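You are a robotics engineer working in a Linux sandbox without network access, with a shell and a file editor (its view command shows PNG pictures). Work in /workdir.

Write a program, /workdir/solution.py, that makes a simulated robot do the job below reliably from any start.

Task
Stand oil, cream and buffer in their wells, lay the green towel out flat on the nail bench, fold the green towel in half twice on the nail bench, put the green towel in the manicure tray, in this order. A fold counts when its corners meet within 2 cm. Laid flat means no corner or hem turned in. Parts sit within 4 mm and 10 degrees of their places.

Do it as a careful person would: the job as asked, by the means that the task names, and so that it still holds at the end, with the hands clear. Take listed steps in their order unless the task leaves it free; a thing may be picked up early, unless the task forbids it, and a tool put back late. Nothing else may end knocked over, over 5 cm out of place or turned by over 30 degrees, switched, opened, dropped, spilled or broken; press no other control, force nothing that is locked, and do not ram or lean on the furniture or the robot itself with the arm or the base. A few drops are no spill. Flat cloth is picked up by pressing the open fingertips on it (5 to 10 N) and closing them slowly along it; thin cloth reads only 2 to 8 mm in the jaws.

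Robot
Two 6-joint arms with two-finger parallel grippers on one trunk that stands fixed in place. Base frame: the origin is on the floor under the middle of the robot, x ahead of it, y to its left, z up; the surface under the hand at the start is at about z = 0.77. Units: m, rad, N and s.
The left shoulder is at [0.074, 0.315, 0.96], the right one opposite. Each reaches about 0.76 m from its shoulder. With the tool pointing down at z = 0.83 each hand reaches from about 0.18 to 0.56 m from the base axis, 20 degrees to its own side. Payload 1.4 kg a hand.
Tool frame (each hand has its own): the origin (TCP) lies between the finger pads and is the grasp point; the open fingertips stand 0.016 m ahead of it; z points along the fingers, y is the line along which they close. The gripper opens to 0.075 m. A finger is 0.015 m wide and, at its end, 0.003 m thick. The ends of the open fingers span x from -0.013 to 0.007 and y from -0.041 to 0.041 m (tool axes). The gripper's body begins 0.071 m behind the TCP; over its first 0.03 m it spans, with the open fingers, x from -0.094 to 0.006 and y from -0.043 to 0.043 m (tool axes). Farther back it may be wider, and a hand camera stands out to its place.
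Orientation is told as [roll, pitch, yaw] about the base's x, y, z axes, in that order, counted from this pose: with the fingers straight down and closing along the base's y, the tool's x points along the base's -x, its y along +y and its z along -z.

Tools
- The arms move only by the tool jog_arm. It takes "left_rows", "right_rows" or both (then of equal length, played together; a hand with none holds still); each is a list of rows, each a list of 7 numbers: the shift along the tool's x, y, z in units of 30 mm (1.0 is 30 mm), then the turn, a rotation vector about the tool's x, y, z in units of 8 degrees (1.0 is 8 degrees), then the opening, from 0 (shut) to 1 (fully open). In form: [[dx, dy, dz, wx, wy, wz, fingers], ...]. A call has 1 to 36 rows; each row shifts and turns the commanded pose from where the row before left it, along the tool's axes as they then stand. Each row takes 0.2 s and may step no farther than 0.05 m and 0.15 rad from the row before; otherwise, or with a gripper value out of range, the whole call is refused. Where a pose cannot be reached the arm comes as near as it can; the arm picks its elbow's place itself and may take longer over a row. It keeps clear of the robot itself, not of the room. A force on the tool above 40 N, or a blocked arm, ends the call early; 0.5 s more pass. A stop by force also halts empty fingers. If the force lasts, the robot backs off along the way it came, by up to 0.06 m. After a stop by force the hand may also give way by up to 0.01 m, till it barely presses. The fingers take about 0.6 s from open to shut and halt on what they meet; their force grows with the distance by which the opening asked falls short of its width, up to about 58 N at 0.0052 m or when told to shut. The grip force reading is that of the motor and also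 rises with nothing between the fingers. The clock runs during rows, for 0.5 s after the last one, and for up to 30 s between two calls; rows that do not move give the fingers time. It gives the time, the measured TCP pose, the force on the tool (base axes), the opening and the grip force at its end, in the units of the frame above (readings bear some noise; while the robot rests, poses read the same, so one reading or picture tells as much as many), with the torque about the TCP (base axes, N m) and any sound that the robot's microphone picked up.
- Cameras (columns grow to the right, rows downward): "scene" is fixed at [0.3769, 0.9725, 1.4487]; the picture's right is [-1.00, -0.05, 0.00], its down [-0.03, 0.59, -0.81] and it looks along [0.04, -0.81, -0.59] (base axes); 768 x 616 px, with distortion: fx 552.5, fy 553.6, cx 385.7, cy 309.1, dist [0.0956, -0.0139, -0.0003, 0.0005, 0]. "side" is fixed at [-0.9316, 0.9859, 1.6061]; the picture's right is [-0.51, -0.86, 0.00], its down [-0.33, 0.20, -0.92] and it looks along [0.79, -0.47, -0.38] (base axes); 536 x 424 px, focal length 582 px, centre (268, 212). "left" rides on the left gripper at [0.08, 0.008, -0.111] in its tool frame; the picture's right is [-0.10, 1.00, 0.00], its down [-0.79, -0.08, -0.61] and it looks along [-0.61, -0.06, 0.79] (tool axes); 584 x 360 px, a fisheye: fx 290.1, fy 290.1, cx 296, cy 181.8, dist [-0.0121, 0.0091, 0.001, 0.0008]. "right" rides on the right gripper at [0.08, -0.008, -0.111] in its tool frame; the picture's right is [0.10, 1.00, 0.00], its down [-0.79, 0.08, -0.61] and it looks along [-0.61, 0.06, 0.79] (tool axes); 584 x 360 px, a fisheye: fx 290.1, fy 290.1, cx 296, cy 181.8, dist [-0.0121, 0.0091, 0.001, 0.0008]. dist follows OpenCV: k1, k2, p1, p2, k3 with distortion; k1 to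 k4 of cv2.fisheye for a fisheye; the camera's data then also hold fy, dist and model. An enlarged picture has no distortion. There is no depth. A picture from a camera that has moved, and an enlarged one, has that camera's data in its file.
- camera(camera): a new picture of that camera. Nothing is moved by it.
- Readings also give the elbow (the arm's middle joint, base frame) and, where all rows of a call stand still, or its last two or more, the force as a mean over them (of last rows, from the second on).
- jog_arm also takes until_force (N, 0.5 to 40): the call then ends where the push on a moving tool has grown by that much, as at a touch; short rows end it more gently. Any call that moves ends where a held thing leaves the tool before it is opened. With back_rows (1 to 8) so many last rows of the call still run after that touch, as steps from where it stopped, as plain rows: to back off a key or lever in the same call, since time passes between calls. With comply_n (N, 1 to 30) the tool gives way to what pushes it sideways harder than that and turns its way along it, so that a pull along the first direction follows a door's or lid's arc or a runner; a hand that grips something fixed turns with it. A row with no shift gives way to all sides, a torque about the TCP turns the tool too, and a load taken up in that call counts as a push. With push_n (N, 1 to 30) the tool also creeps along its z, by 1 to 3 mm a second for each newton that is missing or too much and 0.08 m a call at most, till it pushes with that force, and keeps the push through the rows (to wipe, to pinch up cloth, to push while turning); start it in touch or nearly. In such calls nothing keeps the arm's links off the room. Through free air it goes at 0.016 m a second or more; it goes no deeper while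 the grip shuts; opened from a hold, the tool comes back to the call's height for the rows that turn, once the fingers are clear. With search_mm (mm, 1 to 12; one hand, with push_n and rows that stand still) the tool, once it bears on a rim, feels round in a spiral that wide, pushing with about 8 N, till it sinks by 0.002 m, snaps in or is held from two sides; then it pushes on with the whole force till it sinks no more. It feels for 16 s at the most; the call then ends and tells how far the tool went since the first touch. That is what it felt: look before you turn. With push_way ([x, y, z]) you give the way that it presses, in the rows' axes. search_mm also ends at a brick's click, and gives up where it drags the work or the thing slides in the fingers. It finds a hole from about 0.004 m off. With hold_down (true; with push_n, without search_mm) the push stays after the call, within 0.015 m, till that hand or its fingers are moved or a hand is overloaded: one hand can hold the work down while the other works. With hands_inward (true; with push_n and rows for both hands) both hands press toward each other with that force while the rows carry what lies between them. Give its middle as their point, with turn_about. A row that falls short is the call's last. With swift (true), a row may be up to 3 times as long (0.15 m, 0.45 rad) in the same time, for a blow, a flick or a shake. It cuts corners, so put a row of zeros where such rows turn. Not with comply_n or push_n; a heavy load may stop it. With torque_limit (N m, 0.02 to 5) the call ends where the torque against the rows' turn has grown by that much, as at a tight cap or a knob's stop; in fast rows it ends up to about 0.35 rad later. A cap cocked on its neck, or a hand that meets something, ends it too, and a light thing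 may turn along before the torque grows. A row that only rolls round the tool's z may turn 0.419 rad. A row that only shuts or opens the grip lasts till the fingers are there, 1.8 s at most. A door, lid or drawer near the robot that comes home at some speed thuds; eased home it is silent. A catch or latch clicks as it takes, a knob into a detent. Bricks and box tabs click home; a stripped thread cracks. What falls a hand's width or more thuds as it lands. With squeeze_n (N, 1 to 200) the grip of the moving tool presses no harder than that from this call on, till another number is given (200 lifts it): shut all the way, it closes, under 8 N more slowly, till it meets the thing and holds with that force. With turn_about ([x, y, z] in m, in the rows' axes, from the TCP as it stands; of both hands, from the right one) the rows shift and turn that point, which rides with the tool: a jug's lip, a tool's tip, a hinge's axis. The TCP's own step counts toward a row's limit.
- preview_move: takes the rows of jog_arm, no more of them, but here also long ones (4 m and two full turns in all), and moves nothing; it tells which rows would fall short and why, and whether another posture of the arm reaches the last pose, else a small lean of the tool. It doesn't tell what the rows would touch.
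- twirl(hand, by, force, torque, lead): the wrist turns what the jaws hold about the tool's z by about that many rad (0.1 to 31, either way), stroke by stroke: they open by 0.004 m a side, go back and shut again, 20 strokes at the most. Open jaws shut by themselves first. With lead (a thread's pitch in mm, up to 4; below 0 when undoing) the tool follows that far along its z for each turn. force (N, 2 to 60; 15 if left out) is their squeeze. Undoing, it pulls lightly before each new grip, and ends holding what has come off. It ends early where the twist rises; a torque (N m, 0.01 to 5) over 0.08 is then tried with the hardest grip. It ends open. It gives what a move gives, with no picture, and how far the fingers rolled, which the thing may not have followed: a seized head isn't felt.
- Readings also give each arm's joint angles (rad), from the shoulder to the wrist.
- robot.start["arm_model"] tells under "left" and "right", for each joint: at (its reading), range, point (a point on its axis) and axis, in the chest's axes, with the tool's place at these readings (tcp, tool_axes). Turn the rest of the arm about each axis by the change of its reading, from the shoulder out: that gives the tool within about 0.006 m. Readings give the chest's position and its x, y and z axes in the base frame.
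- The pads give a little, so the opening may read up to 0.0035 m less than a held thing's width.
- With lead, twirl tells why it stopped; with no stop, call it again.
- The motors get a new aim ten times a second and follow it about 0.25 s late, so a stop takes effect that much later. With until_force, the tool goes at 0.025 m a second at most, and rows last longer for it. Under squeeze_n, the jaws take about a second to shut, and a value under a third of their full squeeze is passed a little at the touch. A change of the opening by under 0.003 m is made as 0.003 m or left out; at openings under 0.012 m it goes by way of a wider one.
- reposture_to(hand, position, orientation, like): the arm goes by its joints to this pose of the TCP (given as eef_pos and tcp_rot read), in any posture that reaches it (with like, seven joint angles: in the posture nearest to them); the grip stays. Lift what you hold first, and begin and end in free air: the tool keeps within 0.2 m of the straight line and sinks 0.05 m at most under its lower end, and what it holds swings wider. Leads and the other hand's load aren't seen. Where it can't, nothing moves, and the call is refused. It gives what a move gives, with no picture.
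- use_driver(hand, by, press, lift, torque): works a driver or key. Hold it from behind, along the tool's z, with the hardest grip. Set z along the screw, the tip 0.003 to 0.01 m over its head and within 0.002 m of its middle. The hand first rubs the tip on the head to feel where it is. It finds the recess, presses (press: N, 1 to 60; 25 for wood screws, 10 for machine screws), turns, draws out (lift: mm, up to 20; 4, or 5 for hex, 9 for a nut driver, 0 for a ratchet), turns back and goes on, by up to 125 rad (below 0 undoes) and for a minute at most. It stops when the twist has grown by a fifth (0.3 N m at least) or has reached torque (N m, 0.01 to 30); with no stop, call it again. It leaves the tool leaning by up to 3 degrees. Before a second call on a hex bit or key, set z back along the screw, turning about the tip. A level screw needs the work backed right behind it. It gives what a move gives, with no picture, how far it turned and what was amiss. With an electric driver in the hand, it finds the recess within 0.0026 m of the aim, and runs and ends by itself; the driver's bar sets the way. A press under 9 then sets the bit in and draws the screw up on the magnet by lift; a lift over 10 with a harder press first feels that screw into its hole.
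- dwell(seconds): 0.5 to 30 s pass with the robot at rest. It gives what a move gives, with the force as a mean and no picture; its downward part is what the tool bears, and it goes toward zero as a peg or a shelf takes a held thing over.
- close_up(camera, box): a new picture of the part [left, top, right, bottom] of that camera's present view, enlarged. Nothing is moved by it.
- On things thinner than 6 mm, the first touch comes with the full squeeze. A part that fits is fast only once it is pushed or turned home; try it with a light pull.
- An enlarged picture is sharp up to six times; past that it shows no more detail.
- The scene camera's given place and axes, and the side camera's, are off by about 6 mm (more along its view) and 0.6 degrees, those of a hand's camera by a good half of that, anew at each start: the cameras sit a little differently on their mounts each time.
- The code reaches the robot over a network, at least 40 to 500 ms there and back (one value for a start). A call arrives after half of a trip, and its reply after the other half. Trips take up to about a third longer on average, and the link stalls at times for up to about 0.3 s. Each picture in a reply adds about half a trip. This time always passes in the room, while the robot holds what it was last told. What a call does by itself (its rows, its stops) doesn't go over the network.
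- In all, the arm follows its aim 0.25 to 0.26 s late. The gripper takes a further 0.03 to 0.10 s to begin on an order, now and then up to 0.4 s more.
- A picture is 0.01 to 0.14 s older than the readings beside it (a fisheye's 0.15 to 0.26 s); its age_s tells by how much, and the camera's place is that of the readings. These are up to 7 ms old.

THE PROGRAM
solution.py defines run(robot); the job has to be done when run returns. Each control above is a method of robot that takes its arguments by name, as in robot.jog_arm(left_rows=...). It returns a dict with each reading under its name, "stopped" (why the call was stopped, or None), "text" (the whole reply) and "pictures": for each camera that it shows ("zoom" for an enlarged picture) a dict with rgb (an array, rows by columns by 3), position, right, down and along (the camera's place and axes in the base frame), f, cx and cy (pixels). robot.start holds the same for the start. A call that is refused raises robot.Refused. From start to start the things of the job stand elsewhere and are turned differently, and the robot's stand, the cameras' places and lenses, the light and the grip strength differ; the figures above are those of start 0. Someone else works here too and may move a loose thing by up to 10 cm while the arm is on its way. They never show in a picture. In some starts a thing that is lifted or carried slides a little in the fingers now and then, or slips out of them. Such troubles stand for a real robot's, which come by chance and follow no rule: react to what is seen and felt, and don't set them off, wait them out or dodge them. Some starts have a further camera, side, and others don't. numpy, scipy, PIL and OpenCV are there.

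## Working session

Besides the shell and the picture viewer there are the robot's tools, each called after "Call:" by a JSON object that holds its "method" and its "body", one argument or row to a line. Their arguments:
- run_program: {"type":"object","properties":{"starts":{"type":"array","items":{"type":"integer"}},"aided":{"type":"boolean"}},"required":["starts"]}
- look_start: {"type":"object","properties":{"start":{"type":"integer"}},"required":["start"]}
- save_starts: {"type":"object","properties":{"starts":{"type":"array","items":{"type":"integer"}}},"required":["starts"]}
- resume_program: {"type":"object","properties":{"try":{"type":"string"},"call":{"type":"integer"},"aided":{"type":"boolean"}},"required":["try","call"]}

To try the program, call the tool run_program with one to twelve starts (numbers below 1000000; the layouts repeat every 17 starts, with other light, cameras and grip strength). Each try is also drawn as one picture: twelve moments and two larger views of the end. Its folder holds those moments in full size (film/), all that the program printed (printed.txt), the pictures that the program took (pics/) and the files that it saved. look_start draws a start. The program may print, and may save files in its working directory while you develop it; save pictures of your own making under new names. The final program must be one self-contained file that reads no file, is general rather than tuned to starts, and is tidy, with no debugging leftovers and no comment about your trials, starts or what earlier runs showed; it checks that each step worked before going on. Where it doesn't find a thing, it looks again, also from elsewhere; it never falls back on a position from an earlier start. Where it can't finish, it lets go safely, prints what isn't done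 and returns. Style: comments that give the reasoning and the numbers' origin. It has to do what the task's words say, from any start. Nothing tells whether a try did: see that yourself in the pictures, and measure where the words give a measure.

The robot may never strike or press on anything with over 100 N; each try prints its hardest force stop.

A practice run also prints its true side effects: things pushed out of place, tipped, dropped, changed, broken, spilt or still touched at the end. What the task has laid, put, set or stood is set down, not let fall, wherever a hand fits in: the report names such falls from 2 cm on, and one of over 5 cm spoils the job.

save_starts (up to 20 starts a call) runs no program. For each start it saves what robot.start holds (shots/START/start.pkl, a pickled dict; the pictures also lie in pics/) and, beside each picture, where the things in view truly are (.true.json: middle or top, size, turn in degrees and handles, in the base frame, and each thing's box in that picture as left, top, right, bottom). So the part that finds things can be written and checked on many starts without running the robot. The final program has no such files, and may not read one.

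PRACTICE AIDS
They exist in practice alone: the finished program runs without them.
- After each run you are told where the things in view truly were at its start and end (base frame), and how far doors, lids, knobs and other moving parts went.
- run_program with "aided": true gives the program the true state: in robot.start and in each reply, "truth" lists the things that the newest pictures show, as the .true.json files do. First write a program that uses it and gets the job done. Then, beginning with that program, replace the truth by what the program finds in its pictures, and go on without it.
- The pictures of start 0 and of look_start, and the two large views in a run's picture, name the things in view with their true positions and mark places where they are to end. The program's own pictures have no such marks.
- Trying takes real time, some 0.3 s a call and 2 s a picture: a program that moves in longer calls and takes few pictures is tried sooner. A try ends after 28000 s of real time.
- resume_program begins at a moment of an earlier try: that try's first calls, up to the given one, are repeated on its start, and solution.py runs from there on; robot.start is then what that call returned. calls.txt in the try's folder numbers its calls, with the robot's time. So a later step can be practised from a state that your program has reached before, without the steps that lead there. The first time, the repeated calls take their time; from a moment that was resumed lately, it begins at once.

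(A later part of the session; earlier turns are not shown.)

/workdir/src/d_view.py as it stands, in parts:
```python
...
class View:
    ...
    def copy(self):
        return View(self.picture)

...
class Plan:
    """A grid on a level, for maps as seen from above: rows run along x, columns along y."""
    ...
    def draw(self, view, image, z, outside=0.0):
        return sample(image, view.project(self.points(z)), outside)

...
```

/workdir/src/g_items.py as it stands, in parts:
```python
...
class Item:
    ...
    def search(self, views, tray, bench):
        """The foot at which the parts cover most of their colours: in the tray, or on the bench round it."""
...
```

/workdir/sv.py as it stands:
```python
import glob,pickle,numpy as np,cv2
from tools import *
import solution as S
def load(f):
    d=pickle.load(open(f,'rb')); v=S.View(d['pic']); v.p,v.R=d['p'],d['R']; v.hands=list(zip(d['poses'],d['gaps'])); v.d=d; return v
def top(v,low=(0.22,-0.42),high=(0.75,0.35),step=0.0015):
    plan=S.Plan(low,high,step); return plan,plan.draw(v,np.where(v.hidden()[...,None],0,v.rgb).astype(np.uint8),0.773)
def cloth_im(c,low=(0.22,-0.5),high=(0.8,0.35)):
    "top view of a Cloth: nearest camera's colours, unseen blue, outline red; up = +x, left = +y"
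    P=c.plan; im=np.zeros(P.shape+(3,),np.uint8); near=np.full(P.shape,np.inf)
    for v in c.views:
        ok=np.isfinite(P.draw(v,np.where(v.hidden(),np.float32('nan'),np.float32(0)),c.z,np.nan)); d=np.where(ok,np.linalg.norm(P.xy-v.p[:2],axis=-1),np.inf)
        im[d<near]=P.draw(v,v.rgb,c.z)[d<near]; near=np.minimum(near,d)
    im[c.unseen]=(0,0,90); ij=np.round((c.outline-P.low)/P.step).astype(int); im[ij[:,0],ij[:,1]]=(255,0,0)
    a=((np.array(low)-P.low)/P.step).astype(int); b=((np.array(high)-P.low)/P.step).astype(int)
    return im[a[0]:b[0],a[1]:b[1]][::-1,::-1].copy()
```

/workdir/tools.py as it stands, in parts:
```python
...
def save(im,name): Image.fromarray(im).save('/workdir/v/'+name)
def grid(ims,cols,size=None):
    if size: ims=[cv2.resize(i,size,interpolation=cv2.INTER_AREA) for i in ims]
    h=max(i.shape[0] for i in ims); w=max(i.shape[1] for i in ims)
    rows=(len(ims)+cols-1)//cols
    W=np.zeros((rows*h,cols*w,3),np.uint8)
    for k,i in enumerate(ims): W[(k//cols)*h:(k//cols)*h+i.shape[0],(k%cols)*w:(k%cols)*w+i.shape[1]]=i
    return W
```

```bash
cd /workdir; cat src/j_spread.py src/k_fold.py src/x_dev.py src/x_f1.py src/x_run.py build.sh
```

```text
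class Spreader:
    """Lays the towel out flat, with its long sides along the bench.

    Whatever the towel hangs from, its lowest point is a true corner, and when it is then drawn down onto the bench
    that corner trails, flat and free. So each lay hands over a corner to pinch for the next.
    """

    LEFT = np.array([0.0, 1.0])

    def __init__(self, hands):
        self.hands, self.rig, self.bench = hands, hands.rig, hands.bench

    def grab(self, seen):
        """Take the heap anywhere with the right hand, well inside its outline."""
        hands, arm, home = self.hands, self.rig.right, self.bench.place(0.08, -0.15)[:2]
        self.rig.park(self.rig.left)
        xy = seen.plan.xy[seen.mask].mean(0) if seen.area > 0.004 else self.bench.place(0.12, -0.25)[:2]
        for _ in range(3):
            cloth = hands.survey({arm: xy})
            if cloth.area < 0.004:
                raise Lost("the towel is not in sight")
            deep = cloth.plan.xy[cloth.inside > min(0.035, 0.9 * cloth.inside.max())]
            xy, R = hands.grasp(arm, cloth, deep[np.argmin(np.linalg.norm(deep - home, axis=1))], 0.05, self.LEFT)
            arm.grip = 0.05 / 0.075
            hands.travel({arm: hands.pose(at(xy, BENCH_Z + 0.1), R)}, 0.9)
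            # Someone may have moved it while the arm was on its way.
            if cloth.plan.value(Cloth([self.rig.look(arm)]).inside, xy) > 0.015 and hands.take({arm: (xy, R, (0, 0))}, 0.008):
                hands.holding[arm] = np.zeros(2)
                return
        raise Lost("the towel does not come up in the fingers")

    def drag(self):
        """Hang the towel from the right hand and draw it down to the right. Returns the way to its trailing end."""
        arm, place = self.rig.right, self.bench.place
        # It hangs as far to the left as the arm gets, and comes down in front of the extractor.
        v = next((v for v in np.arange(0.14, 0, -0.02)
                  if arm.least_lean(place(0.13, v, 0.49), arm.outward(place(0.13, v)), most=1.5) is not None), 0.0)
        top, end = place(0.13, v, 0.49), place(0.10, max(v - 0.5, -0.41), 0.02)
        self.hands.carry({arm: [(arm.tip() + [0, 0, 0.12], arm.yaw()), (top, None)]}, 0.25, rest=3)
        log(' hung', round(v, 2), mm(arm.gap), tw())
        self.hands.carry({arm: [(end, 0.0)]})
        log(' dragged', tw())
        return unit((top - end)[:2])

    def trailing(self, arm, near, pointing, yaw=None):
        """Look for the corner that trails this way, at about this place."""
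        cloth = self.hands.survey({arm: near[:2]}, yaw=yaw)
        return cloth, cloth.extreme(pointing, near[:2], 0.22)

    def change_corner(self, near, pointing):
        """Let go of the towel and take it with the right hand by a trailing corner."""
        hands, arm = self.hands, self.rig.right
        hands.release(list(hands.holding), 0.04)
        self.rig.park(self.rig.left)
        cloth, corner = self.trailing(arm, near, pointing)
        hands.pinch(cloth, {arm: (corner, pointing, -np.array(pointing))})

    def lay_outward(self, span, depth, far, middle=0.0):
        """Draw the towel, which hangs so deep, over the bench's edge and down: the edge combs its lower end back."""
        reach = min(depth + 0.035, far)
        self.hands.stretched(span, [(0.08, 0.12), (0.06, depth + 0.05), (-0.035, depth + 0.05)], 0.2, 3, middle)
        log(' hangs', mm(span), tw())
        self.hands.stretched(span, [(-0.035, depth - 0.03), (0.1, depth - 0.07), (reach, 0.025 + 1.2 * (depth + 0.035 - reach)),
                                    (reach, 0.025)], middle=middle)
        log(' laid out', tw())

    def take_long_hem(self):
        """With a corner in the right hand, get hold of both ends of a long hem. Else the right hand has another corner.

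        With the opposite corner in the left hand, the other two hang down as flaps and then trail when laid. The one
        that trails farthest lies free, and its long hem runs to the hand on the other side.
        """
        hands, (left, right), place = self.hands, self.rig.arms, self.bench.place
        pointing = self.drag()
        grip = right.tip()
        cloth, corner = self.trailing(left, grip[:2] + 0.38 * pointing, pointing)
        log(' length', mm(dist(corner, grip[:2])))
        # Much less than the diagonal means that the towel is caught in itself, or is not held at a corner.
        if dist(corner, grip[:2]) < 0.375:
            self.change_corner(corner - 0.03 * pointing, pointing)
            return False
        hands.carry({right: [(grip + at(0.025 * pointing, 0), 0.0)]})
        hands.pinch(cloth, {left: (corner, pointing, -pointing)})
        span = dist(corner, grip[:2]) - 0.045
        self.lay_outward(span, LONG * SHORT / np.hypot(LONG, SHORT), 0.28)
        # The scene camera sees the front of the bench under the arms.
        seen = Cloth([self.rig.look(None, [place(u, v) for u in (-0.05, 0.3) for v in (-0.3, 0.3)])])
        u, v = seen.extreme([-1, 0]) - place(0, 0)[:2]
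        if u < 0.045:
            hands.stretched(span, [(min(0.33 - u, 0.32), 0.025)])
        arm, pointing = (left, [-1, 0.3]) if v > 0 else (right, [-1, -0.3])
        hands.release([arm])
        cloth, corner = self.trailing(arm, place(max(u, 0.05), v), pointing, yaw=0.0)
        hem = self.rig.other(arm).tip()[:2] - corner
        log(' apex', mm([u, v]), mm(corner - place(0, 0)[:2]), mm(hem))
        if not (cloth.is_corner(corner) and np.linalg.norm(hem) > 0.24):
            self.change_corner(corner, pointing)
            return False
        hands.pinch(cloth, {arm: (corner, pointing, hem)})
        return True

    def take_corner(self, cloth):
        """Take the towel by a corner with the right hand: one that lies free, or else one that a drag brings out."""
        arm = self.rig.right
        for pointing in ([-1, -1], [-1, 0], [-1, 1]) if cloth.area > 0.45 * LONG * SHORT else ():
            corner = cloth.extreme(pointing)
            if cloth.is_corner(corner) and corner[0] > self.bench.edge + 0.01:
                self.rig.park(self.rig.left)
                return self.hands.pinch(cloth, {arm: (corner, pointing, -np.array(pointing))})
        self.grab(cloth)
        pointing = self.drag()
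        self.change_corner(arm.tip()[:2] + 0.27 * pointing, pointing)

    def near_hem(self, cloth):
        """What pinch() needs to take both ends of the hem next to the robot, or None if no long hem lies there."""
        pointing = {arm: np.array([-1.0, arm.side]) for arm in self.rig.arms}
        corners = {arm: cloth.extreme(pointing[arm]) for arm in pointing}
        log('near hem', mm(dist(*corners.values())), [cloth.is_corner(c) for c in corners.values()])
        if cloth.area < 0.7 * LONG * SHORT or dist(*corners.values()) < LONG - 0.04:
            return None
        return {arm: (corners[arm], pointing[arm], corners[self.rig.other(arm)] - corners[arm]) for arm in corners}

    def lay_inward(self):
        """Hang the towel over the place of its far hem and draw it down toward the robot."""
        hands = self.hands
        hands.stretched(hands.span(LONG), [(0.1, 0.15), (0.25, SHORT + 0.03), (0.345, SHORT + 0.02)], 0.2, rest=3)
        log(' hangs', tw())
        # A shallow descent at the touch drags the lower hem a little, so that it cannot curl under.
        hands.stretched(hands.span(LONG), [(0.27, SHORT - 0.035), (0.13, 0.12), (0.04, 0.02), (0.035, 0.006)], 0.12)
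        log(' down', [mm(a.tip()) for a in self.rig.arms], tw())
        hands.release(self.rig.arms, hands.OPENING, 1.0)

    def inspect(self):
        return self.hands.survey({arm: self.bench.place(0.09, 0.17 * arm.side) for arm in self.rig.arms}, yaw=0.0)

    @staticmethod
    def is_flat(cloth):
        """A corner or hem that is turned in leaves a gap in the rectangle, or makes it short."""
        corners = cloth.rectangle()
        sides = dist(corners[0], corners[1]), dist(corners[1], corners[2])
        log('inspect', mm(sides), 'short', mm(cloth.shortfall(corners)), 'area %.3f' % (cloth.area / LONG / SHORT), tw())
        return abs(sides[0] - LONG) < 0.012 and abs(sides[1] - SHORT) < 0.01 and cloth.shortfall(corners) < 0.009

    def run(self):
        """Returns the towel lying flat."""
        hands, cloth, inward = self.hands, self.hands.overview(), False
        for _ in range(12):
            try:
                hem = self.near_hem(cloth)
                if hem:
                    hands.pinch(cloth, hem)
                else:
                    self.take_corner(cloth)
                    if not any(self.take_long_hem() for _ in range(3)):
                        raise Lost("the towel does not hang open")
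                # Each long hem in turn gets to hang free and to trail.
                if hem and inward:
                    self.lay_inward()
                else:
                    self.lay_outward(hands.span(LONG), SHORT - 0.012, 0.3)
                    hands.release(self.rig.arms)
                inward = not (hem and inward)
                cloth = self.inspect()
                if self.is_flat(cloth):
                    return cloth
                checkpoint(self.rig, 'laid%d' % _)  #DEV
            except Lost as lost:
                log('LOST', lost)
                hands.put_down()
                cloth = hands.overview()
            if self.rig.reply['time'] > TMAX: break  #DEV
        raise Trouble("the towel does not lie flat")


class Folder:
    """Folds the flat towel twice and puts it in the tray.

    Pinched cloth keeps its face up, so a pinched hem cannot be turned over like a page. Instead the towel is hung
    from the pinch, and the part that is to lie below is turned over by drawing it down onto the bench.
    """

    def __init__(self, spreader):
        self.spreader, self.hands, self.rig, self.bench = spreader, spreader.hands, spreader.rig, spreader.bench

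    def first_fold(self, cloth):
        """Long hem onto long hem, with both hands."""
        hands, rig = self.hands, self.rig
        hands.pinch(cloth, self.spreader.near_hem(cloth))
        span = hands.span(LONG)
        hands.stretched(span, [(0.04, 0.12), (0.0, 0.25), (-0.04, 0.29)], rest=3)
        log(' hangs', tw())
        hands.stretched(span, [(-0.04, 0.255), (0.04, 0.19), (0.16, 0.09), (0.11, 0.06)], 0.12)
        log(' lower half', [mm(a.tip()) for a in rig.arms], tw())
        routes = {}
        for arm in rig.arms:
            corner = Cloth([rig.look(arm)]).extreme([-1, 0.5 * arm.side], arm.tip()[:2], 0.13)
            log(' lower corner', mm(corner), mm(off_corner(corner)), mm(hands.holding[arm]))
            xy = corner + hands.holding[arm]
            routes[arm] = [(at(xy, BENCH_Z + 0.02), 0.0), (at(xy, BENCH_Z + 0.008), 0.0)]
        hands.carry(routes, 0.08)
        log(' down', [mm(a.tip() - routes[a][-1][0]) for a in rig.arms], tw())
        hands.release(rig.arms, hands.OPENING, 1.0)
        return self.spreader.inspect()

    def second_fold(self, cloth, opening=0.06, bias=0.0):
        """Pinch the strip at its middle, so that its halves hang side by side, and draw them down together."""
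        hands, rig = self.hands, self.rig
        arm = rig.left if self.bench.middle > 0 else rig.right
        corners = cloth.rectangle()
        along = unit(corners[0] + corners[3] - corners[1] - corners[2])
        middle = corners.mean(0) + bias * along
        # It hangs on the arm's own side, where the hand can stay upright, and is drawn toward the other.
        line = np.array([min(middle[0], self.bench.edge + 0.11), middle[1]])
        route = [at(middle, BENCH_Z + 0.03), at(middle, BENCH_Z + 0.1)] + [
            at(line + shift * arm.side * along, BENCH_Z + h)
            for shift, h in ((0.07, 0.215), (0.11, 0.215), (0.11, 0.195), (0.03, 0.145), (-0.105, 0.03), (-0.11, 0.015))]
        R = hands.steady(arm, [at(middle, BENCH_Z)] + route, heading(along) - np.pi / 2)
        rig.park(rig.other(arm))
        arm.grip = opening / 0.075
        hands.travel({arm: hands.pose(at(middle, BENCH_Z + 0.07), R)}, 0.9)
        hands.take({arm: (middle, R, (0, 0))}, z=CLOTH_Z + 0.003)
        hands.holding[arm] = np.zeros(2)
        rig.move({arm: [hands.pose(tip, R) for tip in route[:4]]}, speed=0.12, rest=4)
        log(' hangs', mm(arm.gap), tw(), snap(rig, 'hang', None, [at(middle + [a, b], BENCH_Z + h) for a in (-0.12, 0.12) for b in (-0.2, 0.2) for h in (0, 0.26)]))
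        rig.move({arm: [hands.pose(tip, R) for tip in route[4:]]}, speed=0.1)
        log(' down', mm(arm.tip()), tw(), snap(rig, 'down', None, [at(middle + [a, b], BENCH_Z + h) for a in (-0.12, 0.12) for b in (-0.2, 0.2) for h in (0, 0.06)]))
        hands.release([arm], 0.04)
        return hands.survey({arm: line - 0.03 * arm.side * along}, z=CLOTH_Z + 0.006, yaw=0.0)

# ---- development only
import pickle, time, os
np.set_printoptions(precision=4,suppress=True,linewidth=200)
RIG=[None]; LOG=[]; T0=time.time(); D=np.radians
def log(*a):
    r=RIG[0]
    with open('log.txt','a') as f: print('%6.1f %4d #%d'%(r.reply.get('time',0) if r else 0,time.time()-T0,r.robot.n if r else 0),*a,file=f)
def mm(v): return np.round(np.asarray(v)*1000,1)
def true(name,rig=None):
    for t in (rig or RIG[0]).robot.truth:
        if t['name']==name and 'top' not in t: return t
def keep(name,obj): pickle.dump(obj,open(name+'.pkl','wb'))
def cal_state(rig): return [(a.offset,a.shift,a.mount_turn,a.mount_shift) for a in rig.arms],rig.scene_turn,rig.scene_shift
def set_cal(rig,st):
    for a,s in zip(rig.arms,st[0]): a.offset,a.shift,a.mount_turn,a.mount_shift=s
    rig.scene_turn,rig.scene_shift=st[1:]
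class Rec:
    """counts calls, keeps the truth and the readings"""
    def __init__(s,robot,start=None,n=0):
        s.r=robot; s.start=start or robot.start; s.n=n; s.Refused=robot.Refused; s.truth=robot.start.get('truth',[]); s.rows=[]
    def __getattr__(s,name):
        f=getattr(s.r,name)
        def call(**k):
            r=f(**k); s.n+=1
            if r.get('truth'):
                new={(t['name'],'top' in t) for t in r['truth']}
                s.truth=list(r['truth'])+[t for t in s.truth if (t['name'],'top' in t) not in new]
            return r
        return call
def sid(robot):
    p=np.array(robot.start['pictures']['scene']['position']); return '%s'%('_'.join('%.4f'%v for v in p))
def checkpoint(rig,tag,**extra):
    st={k:v for k,v in rig.robot.start.items()}
    keep('ck_'+tag,dict(start=st,n=rig.robot.n,cal=cal_state(rig),cmd=[(a.command,a.grip) for a in rig.arms],**extra)); log('checkpoint',tag)
def resumed(robot,path):
    d=pickle.load(open(path,'rb')); rig=RIG[0]=Rig(Rec(robot,d['start'],d['n'])); set_cal(rig,d['cal'])
    now=robot.start if 'left_eef_pos' in robot.start else rig.robot.dwell(seconds=0.5)
    rig.take(now)
    for a,c in zip(rig.arms,d['cmd']):
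        a.command,a.grip=c if c[0] is not None else (a.q+a.SAG,c[1])
    return rig,d
def variant(name):
    k=0
    while True:
        try: os.close(os.open('/workdir/cache/var_%s_%d'%(name,k),os.O_CREAT|os.O_EXCL)); return k
        except FileExistsError: k+=1
def dev_setup(rig):
    """calibrate, or take it from the cache of this very start (development only)"""
    key='/workdir/cache/c_%s.pkl'%sid(rig.robot)
    if os.path.exists(key):
        st,tp,ty,bd,fence=pickle.load(open(key,'rb')); set_cal(rig,st); log('cached'); tray=Tray(tp[:2],ty)
        bench=Bench.__new__(Bench); bench.__dict__.update(bd); bench.extractor=Solid.__new__(Solid); bench.extractor.__dict__.update(bd['extractor'])
        for a in rig.arms: a.fence=fence
    else:
        tray,views=calibrate(rig); bench=Bench(views,tray)
        for a in rig.arms: a.fence[1]=bench.mirror_end
        data=pickle.dumps((cal_state(rig),tray.p,tray.yaw,dict(bench.__dict__,extractor=bench.extractor.__dict__),rig.left.fence)); open(key,'wb').write(data)
    T=true('manicure tray'); top=[t for t in rig.robot.truth if t['name']=='nail bench']
    if T and top:
        turn=wrap(tray.yaw-D(T['yaw'])); GAUGE[:]=[rot_z(turn),tray.p-rot_z(turn)@at(T['centre'][:2],tray.p[2])]
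        top=gauge(top[0]['top'])
        log('bench edge',mm(bench.edge-top[0]+0.215),'middle',mm(bench.middle-top[1]),'mirror',mm(bench.mirror_end-top[1]-0.26),'gauge %.1f'%np.degrees(turn))
    return tray,bench
GAUGE=[np.eye(3),np.zeros(3)]
def gauge(p): return np.asarray(p)@GAUGE[0].T+GAUGE[1]
def off_corner(xy): return np.linalg.norm(corners()[:,:2]-xy,axis=1).min() if true('green towel') else -1
_look=Rig.look
def look(self,arm=None,at_points=None):
    import sys
    return keepview(_look(self,arm,at_points),TAG.pop() if TAG else sys._getframe(1).f_code.co_name.strip('<>'))
Rig.look=look; TAG=[]
def corners(rig=None): return gauge(true('green towel',rig)['own_corners'])
def tw():
    t=true('green towel')
    return (str(np.round(corners()*1000-[0,0,770]).astype(int).tolist())+' open %.2f top %.3f'%(t['lies_open'],t['top_z'])+str({k:v for k,v in t.items() if k not in('name','centre','corners','top_z','own_corners','lies_open','box')} or '')) if t else ''
def keepview(v,tag):
    rig=RIG[0]; LOG.append(0)
    pickle.dump(dict(tag=tag,cam=v.arm.name if v.arm else 'scene',pic=v.picture,p=v.p,R=v.R,towel=true('green towel'),poses=[a.pose() for a in rig.arms],gaps=[a.gap for a in rig.arms],gauge=list(GAUGE)),open('s%03d_%s.pkl'%(len(LOG),tag),'wb')); return v
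def snap(rig,tag,arm=None,pts=None):
    if SNAP: TAG.append(tag); rig.look(arm,pts)
    return ''
SNAP=False
def resume_any(robot,n,call=0):
    st=pickle.load(open('/workdir/shots/%d/start.pkl'%n,'rb')); rig=RIG[0]=Rig(Rec(robot,st,call)); rig.tray,rig.bench=dev_setup(rig)
    rig.take(rig.robot.dwell(seconds=0.5))
    for a in rig.arms: a.command=a.q+a.SAG; a.grip=0.0 if a.gap<0.016 else min(a.gap/0.075,1)
    return rig

NAMES={'oil':'cuticle oil','cream':'hand cream','buffer':'nail buffer'}
def true_foot(item):
    t=true(NAMES[item.name]); return gauge(t['centre'])-[0,0,item.height/2] if t else None
def off_item(item):
    t=true(NAMES[item.name])
    if not t or item.foot is None: return None
    return list(mm(item.foot-true_foot(item)))+([round(np.degrees(wrap(item.yaw-heading(GAUGE[0][:,0])-D(t['yaw']),np.pi/2)),1)] if item.square else [])
def snap_item(rig,item,held):
    if not true(NAMES[item.name]): return ''
    snap(rig,'held',rig.left); p,R=rig.left.pose(); t=true(NAMES[item.name])
    return 'true-model %s %s'%(mm(true_foot(item)-p-R@held[0]),{k:v for k,v in t.items() if k not in('name','centre','size','box')})
SWEEP=1; TMAX=330

def guarded(f):
    def run(robot):
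        try: f(robot)
        except Trouble as t:
            import traceback; log('TROUBLE',t,[f.name for f in traceback.extract_tb(t.__traceback__)][2:]); print('trouble',t)
        except Exception as e:
            import traceback; open('log.txt','a').write(traceback.format_exc()); print('CRASH',repr(e)[:150])
        log('end')
    return run

def keep_sight(item,views,foot,axes,tray):
    LOG.append(0); t=true(NAMES[item.name])
    keep('g%03d_%s'%(len(LOG),item.name),dict(name=item.name,views=[dict(pic=v.picture,p=v.p,R=v.R,hands=v.hands) for v in views],foot=foot,axes=axes,tray=(tray.p,tray.yaw),true=true_foot(item),t=t)); return ''

def pairs(*ps):
    C=corners(); return [round(1000*dist(C[a,:2],C[b,:2])) for a,b in ps]
def resume_towel(robot,path):
    rig,d=resumed(robot,path); tray,bench=dev_setup(rig)
    hands=Hands(rig,bench,tray.solids()+[bench.extractor]); return rig,tray,bench,hands,Spreader(hands)
@guarded
def run(robot):
    global SNAP
    SNAP=True
    rig,tray,bench,hands,sp=resume_towel(robot,'/workdir/runs/018_start12/ck_laid3.pkl')
    fo=Folder(sp)
    cloth=sp.inspect()
    cloth=fo.first_fold(cloth); sp.is_flat(cloth); log('pairs',pairs((0,3),(1,2)))
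    checkpoint(rig,'fold1')
    cloth=fo.second_fold(cloth); sp.is_flat(cloth); log('pairs',pairs((0,3),(1,2),(0,1),(2,3),(0,2),(1,3)))
    checkpoint(rig,'fold2')

@guarded
def run(robot):
    global SWEEP
    rig=RIG[0]=Rig(Rec(robot))
    tray,bench=dev_setup(rig)
    hands=Hands(rig,bench,tray.solids()+[bench.extractor])
    Spreader(hands).run()
    checkpoint(rig,'flat')
#!/bin/bash
cd /workdir; cat src/[a-w]_*.py src/x_dev.py ${@:-src/x_run.py} > solution.py; python3 -m py_compile solution.py && date
```

```bash
cd /workdir; ls runs | tail -30; ls runs/019_start12; cat runs/019_start12/log.txt; which gcc cc g++ clang tcc; cat sh2.py lg.py
```

```text
013_start1
013_start10
013_start2
014_start10
014_start27
015_start0
015_start1
015_start10
015_start12
015_start2
015_start3
016_start1
016_start10
016_start15
016_start2
017_start1
017_start10
017_start12
017_start15
017_start2
017_start3
018_start0
018_start1
018_start10
018_start12
018_start15
018_start2
018_start3
018_start8
019_start12
calls.txt
ck_fold1.pkl
ck_fold2.pkl
film
film.png
log.txt
pics
printed.txt
s001_survey.pkl
s002_survey.pkl
s003_pinch.pkl
s004_pinch.pkl
s005_shut.pkl
s006_shut.pkl
s007_first_fold.pkl
s008_first_fold.pkl
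s009_survey.pkl
s010_survey.pkl
s011_shut.pkl
s012_hang.pkl
s013_down.pkl
s014_survey.pkl
solution.py
 299.6 1234 #130 cached
 299.6 1234 #130 bench edge -4.4 middle -37.0 mirror -3.9 gauge -0.1
 301.1 1247 #133   angle [360.8 233.2] 95 true off 1.4
 301.1 1247 #133   angle [ 368.3 -173.3] 90 true off 2.8
 301.1 1247 #133 near hem 406.6 [np.True_, np.True_]
 304.3 1254 #135  corner left [359.3 230.2] true off 3.2 pinch off [ 14. -29.] taken [ 14.4 -53. ]
 304.3 1259 #136  corner right [ 364.5 -169.5] true off 3.3 pinch off [ 4. 31.] taken [ 3.6 55. ]
 312.6 1280 #141  press left [ 0.5 -0.2  0.1] [-0.5  0.2  8.8] lean 0 yaw 1 open 48
 312.6 1280 #141  press right [-2.2 -1.1 -3. ] [-0.4 -2.5 11.5] lean 0 yaw 1 open 48
 317.5 1317 #144  shut left [  0.2 -14.7   0. ] 4.2 
 317.5 1321 #145  shut right [-2.5 14.5 -3.5] 3.9 
 319.9 1336 #146  took [('left', np.float64(4.2)), ('right', np.float64(3.9))] [[355, 190, 22], [368, -125, 10], [631, -166, 3], [626, 249, 3]] open 0.92 top 0.816
 323.5 1362 #147  hangs [[291, 180, 278], [314, -117, 278], [340, -156, 83], [299, 214, 90]] open 0.26 top 1.086
 327.6 1391 #148  lower half [array([459.4, 174.9, 825.7]), array([ 461. , -118. ,  826.4])] [[440, 182, 48], [463, -120, 43], [402, -181, 10], [372, 231, 12]] open 0.61 top 0.846
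 327.6 1395 #149  lower corner [390. 231.] 17.6 [ 14.4 -53. ]
 327.6 1401 #150  lower corner [ 401. -180.] 0.9 [ 3.6 55. ]
 330.7 1417 #151  down [array([-1.4, -0.2, -0.6]), array([-1.8, -1.7, -2.4])] [[382, 186, 4], [414, -130, 6], [402, -181, 10], [370, 232, 13]] open 0.53 top 0.796
 335.7 1447 #156 inspect [423.8 156.9] short 15.7 area 0.565 [[385, 213, 9], [415, -141, 8], [402, -182, 11], [370, 230, 12]] open 0.54 top 0.795
 335.7 1447 #156 pairs [23, 43]
 335.7 1447 #156 checkpoint fold1
 347.0 1476 #160  press left [ 3.3 -2.2  5.2] [-1.1  0.6  8.1] lean 19 yaw 3 open 60
 353.2 1527 #163  shut left [10.2 -6.8  5.5] 8.4 
 355.1 1536 #164  took [('left', np.float64(8.1))] [[379, 166, 10], [413, -120, 8], [397, -160, 10], [364, 180, 12]] open 0.45 top 0.841
 359.1 1566 #166  hangs 8.1 [[351, 143, 55], [384, 132, 43], [378, 125, 16], [358, 150, 19]] open 0.09 top 1.008 
 363.7 1593 #168  down [468.5 -82.5 796.4] [[359, 71, 16], [394, 49, 3], [373, 83, 3], [359, 93, 14]] open 0.26 top 0.824 
 369.6 1618 #172 inspect [235.3 163. ] short 19.4 area 0.315 [[359, 71, 16], [394, 49, 3], [373, 83, 3], [359, 94, 14]] open 0.28 top 0.808
 369.6 1618 #172 pairs [23, 40, 41, 18, 18, 57]
 369.6 1618 #172 checkpoint fold2
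 369.6 1618 #172 end
"sh2.py RUN starts regex [cols]: top views (hand cameras) or plain pictures (scene), with true corners"
import sys,re
from sv import *
run,starts,pat=sys.argv[1:4]; ims=[]; RAW='-r' in sys.argv
for n in starts.split(','):
    for f in sorted(glob.glob(f'runs/{run}_start{n}/s[0-9]*.pkl')):
        if not re.search(pat,f.split('/')[-1]): continue
        v=load(f); t=v.d['towel']; C=np.array(t['own_corners'])@v.d['gauge'][0].T+v.d['gauge'][1] if t else None
        if v.d['cam']=='scene' or RAW:
            z=400/v.rgb.shape[1]; im=cv2.resize(v.rgb,None,fx=z,fy=z,interpolation=cv2.INTER_AREA)[:300].copy(); uv=v.project(C)*z if t else []
        else:
            c=v.on_level(v.project(v.p+v.R@[0,-0.3,1]),0.773); P=S.Plan((c[0]-0.14,c[1]-0.24),(c[0]+0.22,c[1]+0.24),0.0012)
            im=P.draw(v,v.rgb,0.773)[::-1,::-1].copy(); uv=(np.array(P.shape)-1-(C[:,:2]-P.low)/P.step)[:,::-1] if t else []
        for k,q in enumerate(uv): cv2.putText(im,str(k),(int(q[0])-3,int(q[1])+4),0,0.4,(255,0,0),1)
        cv2.putText(im,n+' '+f.split('/')[-1][:-4]+' '+v.d['cam'][0],(4,14),0,0.5,(255,255,0),1); ims.append(im)
save(grid(ims,4),'a.png'); print(len(ims))
import sys,re,glob
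def short(l):
    l=re.sub(r'np\.(float|int)64\((.*?)\)',r'\2',l.rstrip()); l=re.sub(r'array\((.*?)\)',r'\1',l)
    l=re.sub(r"\{'box.*",'',l)
    if not FULL: l=re.sub(r'\[\[.*?\]\] ','',l)
    l=re.sub(r' +',' ',l); return l
FULL='-f' in sys.argv
a=[x for x in sys.argv[1:] if x!='-f']
pat=a[2] if len(a)>2 else '.'
for s in a[1].split(','):
  for f in sorted(glob.glob('runs/%s_start%s/log.txt'%(a[0],s))):
    print('==',f[5:-8])
    for l in open(f):
        if re.search(pat,l): l=short(l).split(' ',3 if l[0]==' ' else 2); print(l[1] if l[0]=='' else l[0],l[-1][:230])which: no gcc in (/usr/local/sbin:/usr/local/bin:/usr/sbin:/usr/bin:/sbin:/bin)
which: no cc in (/usr/local/sbin:/usr/local/bin:/usr/sbin:/usr/bin:/sbin:/bin)
which: no g++ in (/usr/local/sbin:/usr/local/bin:/usr/sbin:/usr/bin:/sbin:/bin)
which: no clang in (/usr/local/sbin:/usr/local/bin:/usr/sbin:/usr/bin:/sbin:/bin)
which: no tcc in (/usr/local/sbin:/usr/local/bin:/usr/sbin:/usr/bin:/sbin:/bin)
```

```bash
cd /workdir; python3 sh2.py 019 12 's00[5-9]|s01' -r
```

```text
10
```

View /workdir/v/a.png

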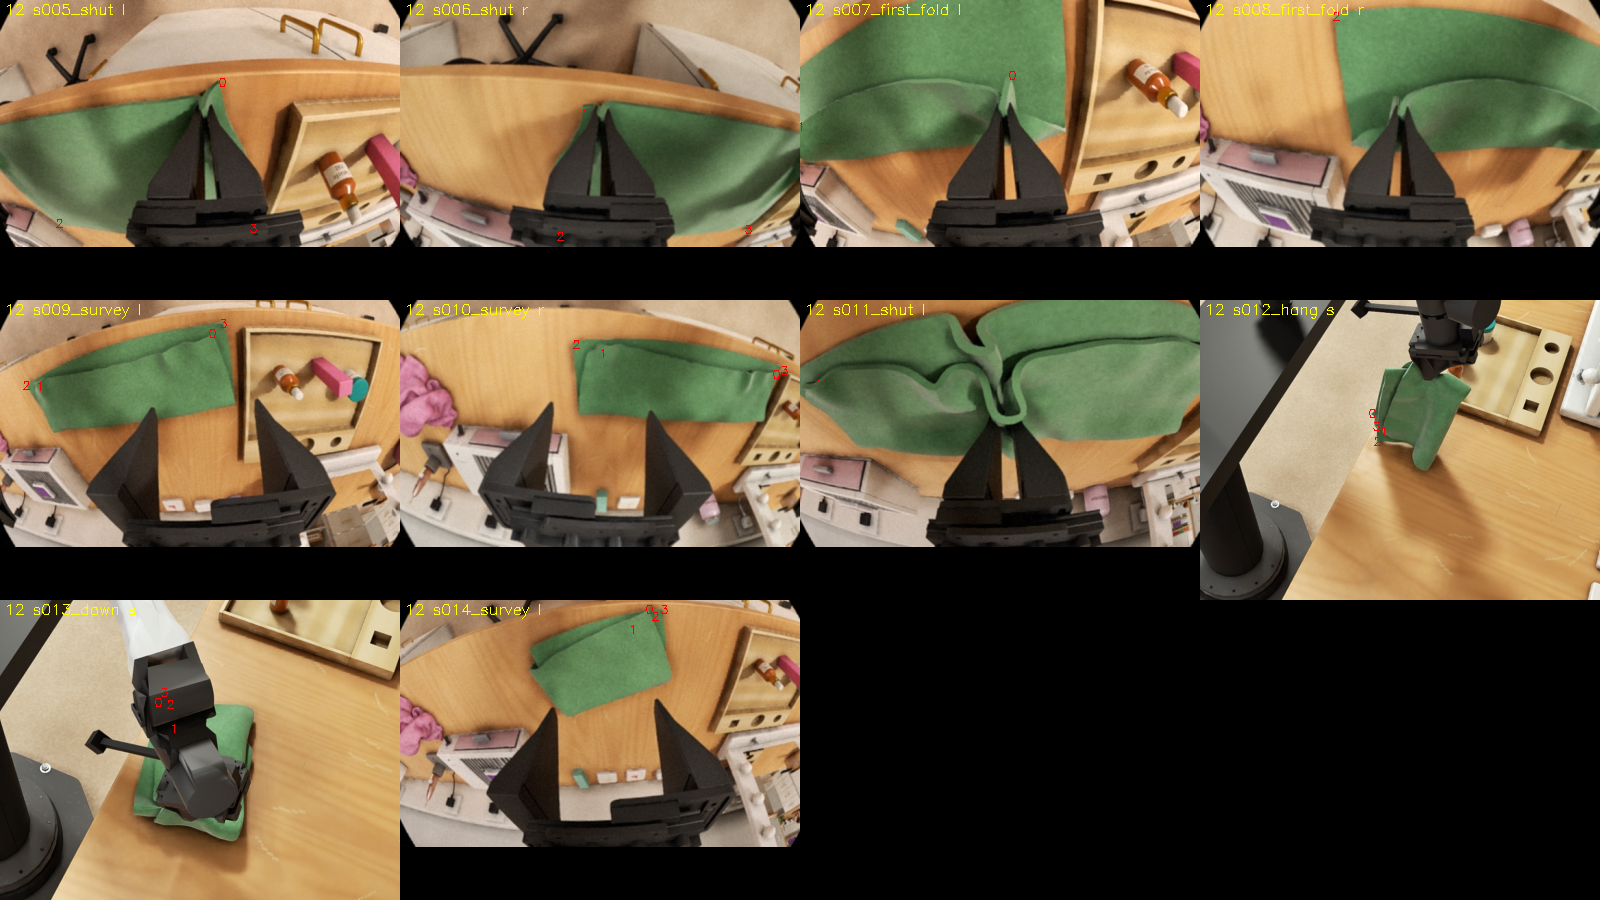

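View /workdir/runs/019_start12/film.png

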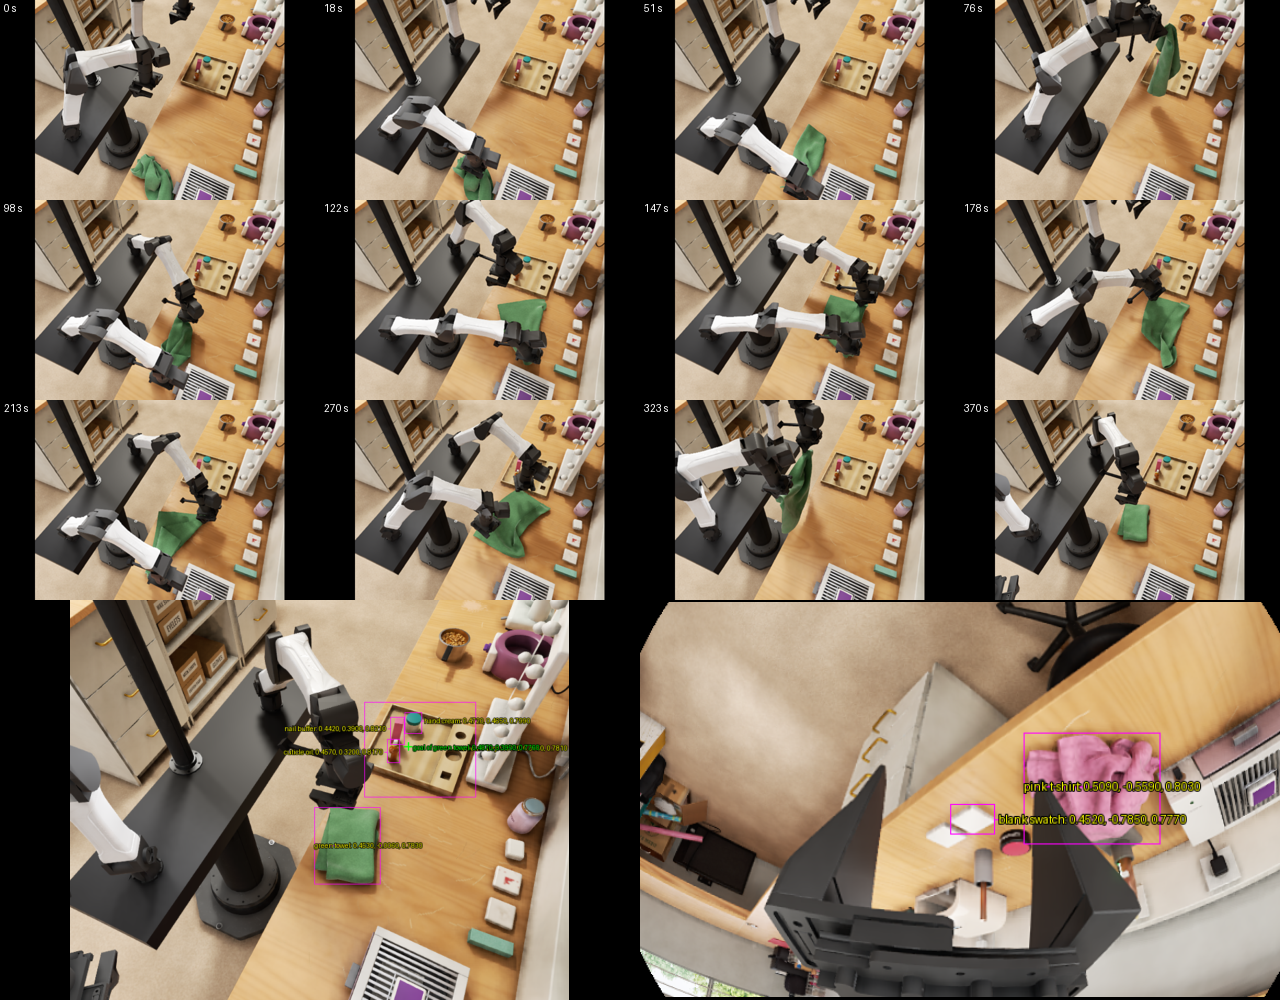

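```bash
cd /workdir; cat sv.py; cat > tv.py <<'E'
"tv.py RUN start regex [step]: big top views of the bench's middle"
import sys,re
from sv import *
run,starts,pat=sys.argv[1:4]; ims=[]; step=float(sys.argv[4]) if len(sys.argv)>4 else 0.0007
for n in starts.split(','):
    for f in sorted(glob.glob(f'runs/{run}_start{n}/s[0-9]*.pkl')):
        if not re.search(pat,f.split('/')[-1]): continue
        v=load(f); t=v.d['towel']; C=np.array(t['own_corners'])@v.d['gauge'][0].T+v.d['gauge'][1]
        c=C.mean(0); P=S.Plan((C[:,0].min()-0.05,c[1]-0.27),(C[:,0].min()+0.30,c[1]+0.27),step)
        im=P.draw(v,v.rgb,0.776)[::-1,::-1].copy(); uv=(np.array(P.shape)-1-(C[:,:2]-P.low)/P.step)[:,::-1]
        for k,q in enumerate(uv): cv2.circle(im,(int(q[0]),int(q[1])),2,(255,0,0),-1); cv2.putText(im,str(k),(int(q[0])+3,int(q[1])+4),0,0.4,(255,0,0),1)
        cv2.putText(im,n+' '+f.split('/')[-1][:-4]+' '+v.d['cam'][0],(4,14),0,0.5,(255,255,0),1); ims.append(im)
save(grid(ims,2 if step<0.001 else 3 if step<0.0013 else 4),'a.png'); print(len(ims))
E
python3 tv.py 019 12 's001|s002|s009|s010'
```

```text
import glob,pickle,numpy as np,cv2
from tools import *
import solution as S
def load(f):
    d=pickle.load(open(f,'rb')); v=S.View(d['pic']); v.p,v.R=d['p'],d['R']; v.hands=list(zip(d['poses'],d['gaps'])); v.d=d; return v
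def top(v,low=(0.22,-0.42),high=(0.75,0.35),step=0.0015):
    plan=S.Plan(low,high,step); return plan,plan.draw(v,np.where(v.hidden()[...,None],0,v.rgb).astype(np.uint8),0.773)
def cloth_im(c,low=(0.22,-0.5),high=(0.8,0.35)):
    "top view of a Cloth: nearest camera's colours, unseen blue, outline red; up = +x, left = +y"
    P=c.plan; im=np.zeros(P.shape+(3,),np.uint8); near=np.full(P.shape,np.inf)
    for v in c.views:
        ok=np.isfinite(P.draw(v,np.where(v.hidden(),np.float32('nan'),np.float32(0)),c.z,np.nan)); d=np.where(ok,np.linalg.norm(P.xy-v.p[:2],axis=-1),np.inf)
        im[d<near]=P.draw(v,v.rgb,c.z)[d<near]; near=np.minimum(near,d)
    im[c.unseen]=(0,0,90); ij=np.round((c.outline-P.low)/P.step).astype(int); im[ij[:,0],ij[:,1]]=(255,0,0)
    a=((np.array(low)-P.low)/P.step).astype(int); b=((np.array(high)-P.low)/P.step).astype(int)
    return im[a[0]:b[0],a[1]:b[1]][::-1,::-1].copy()
4
```

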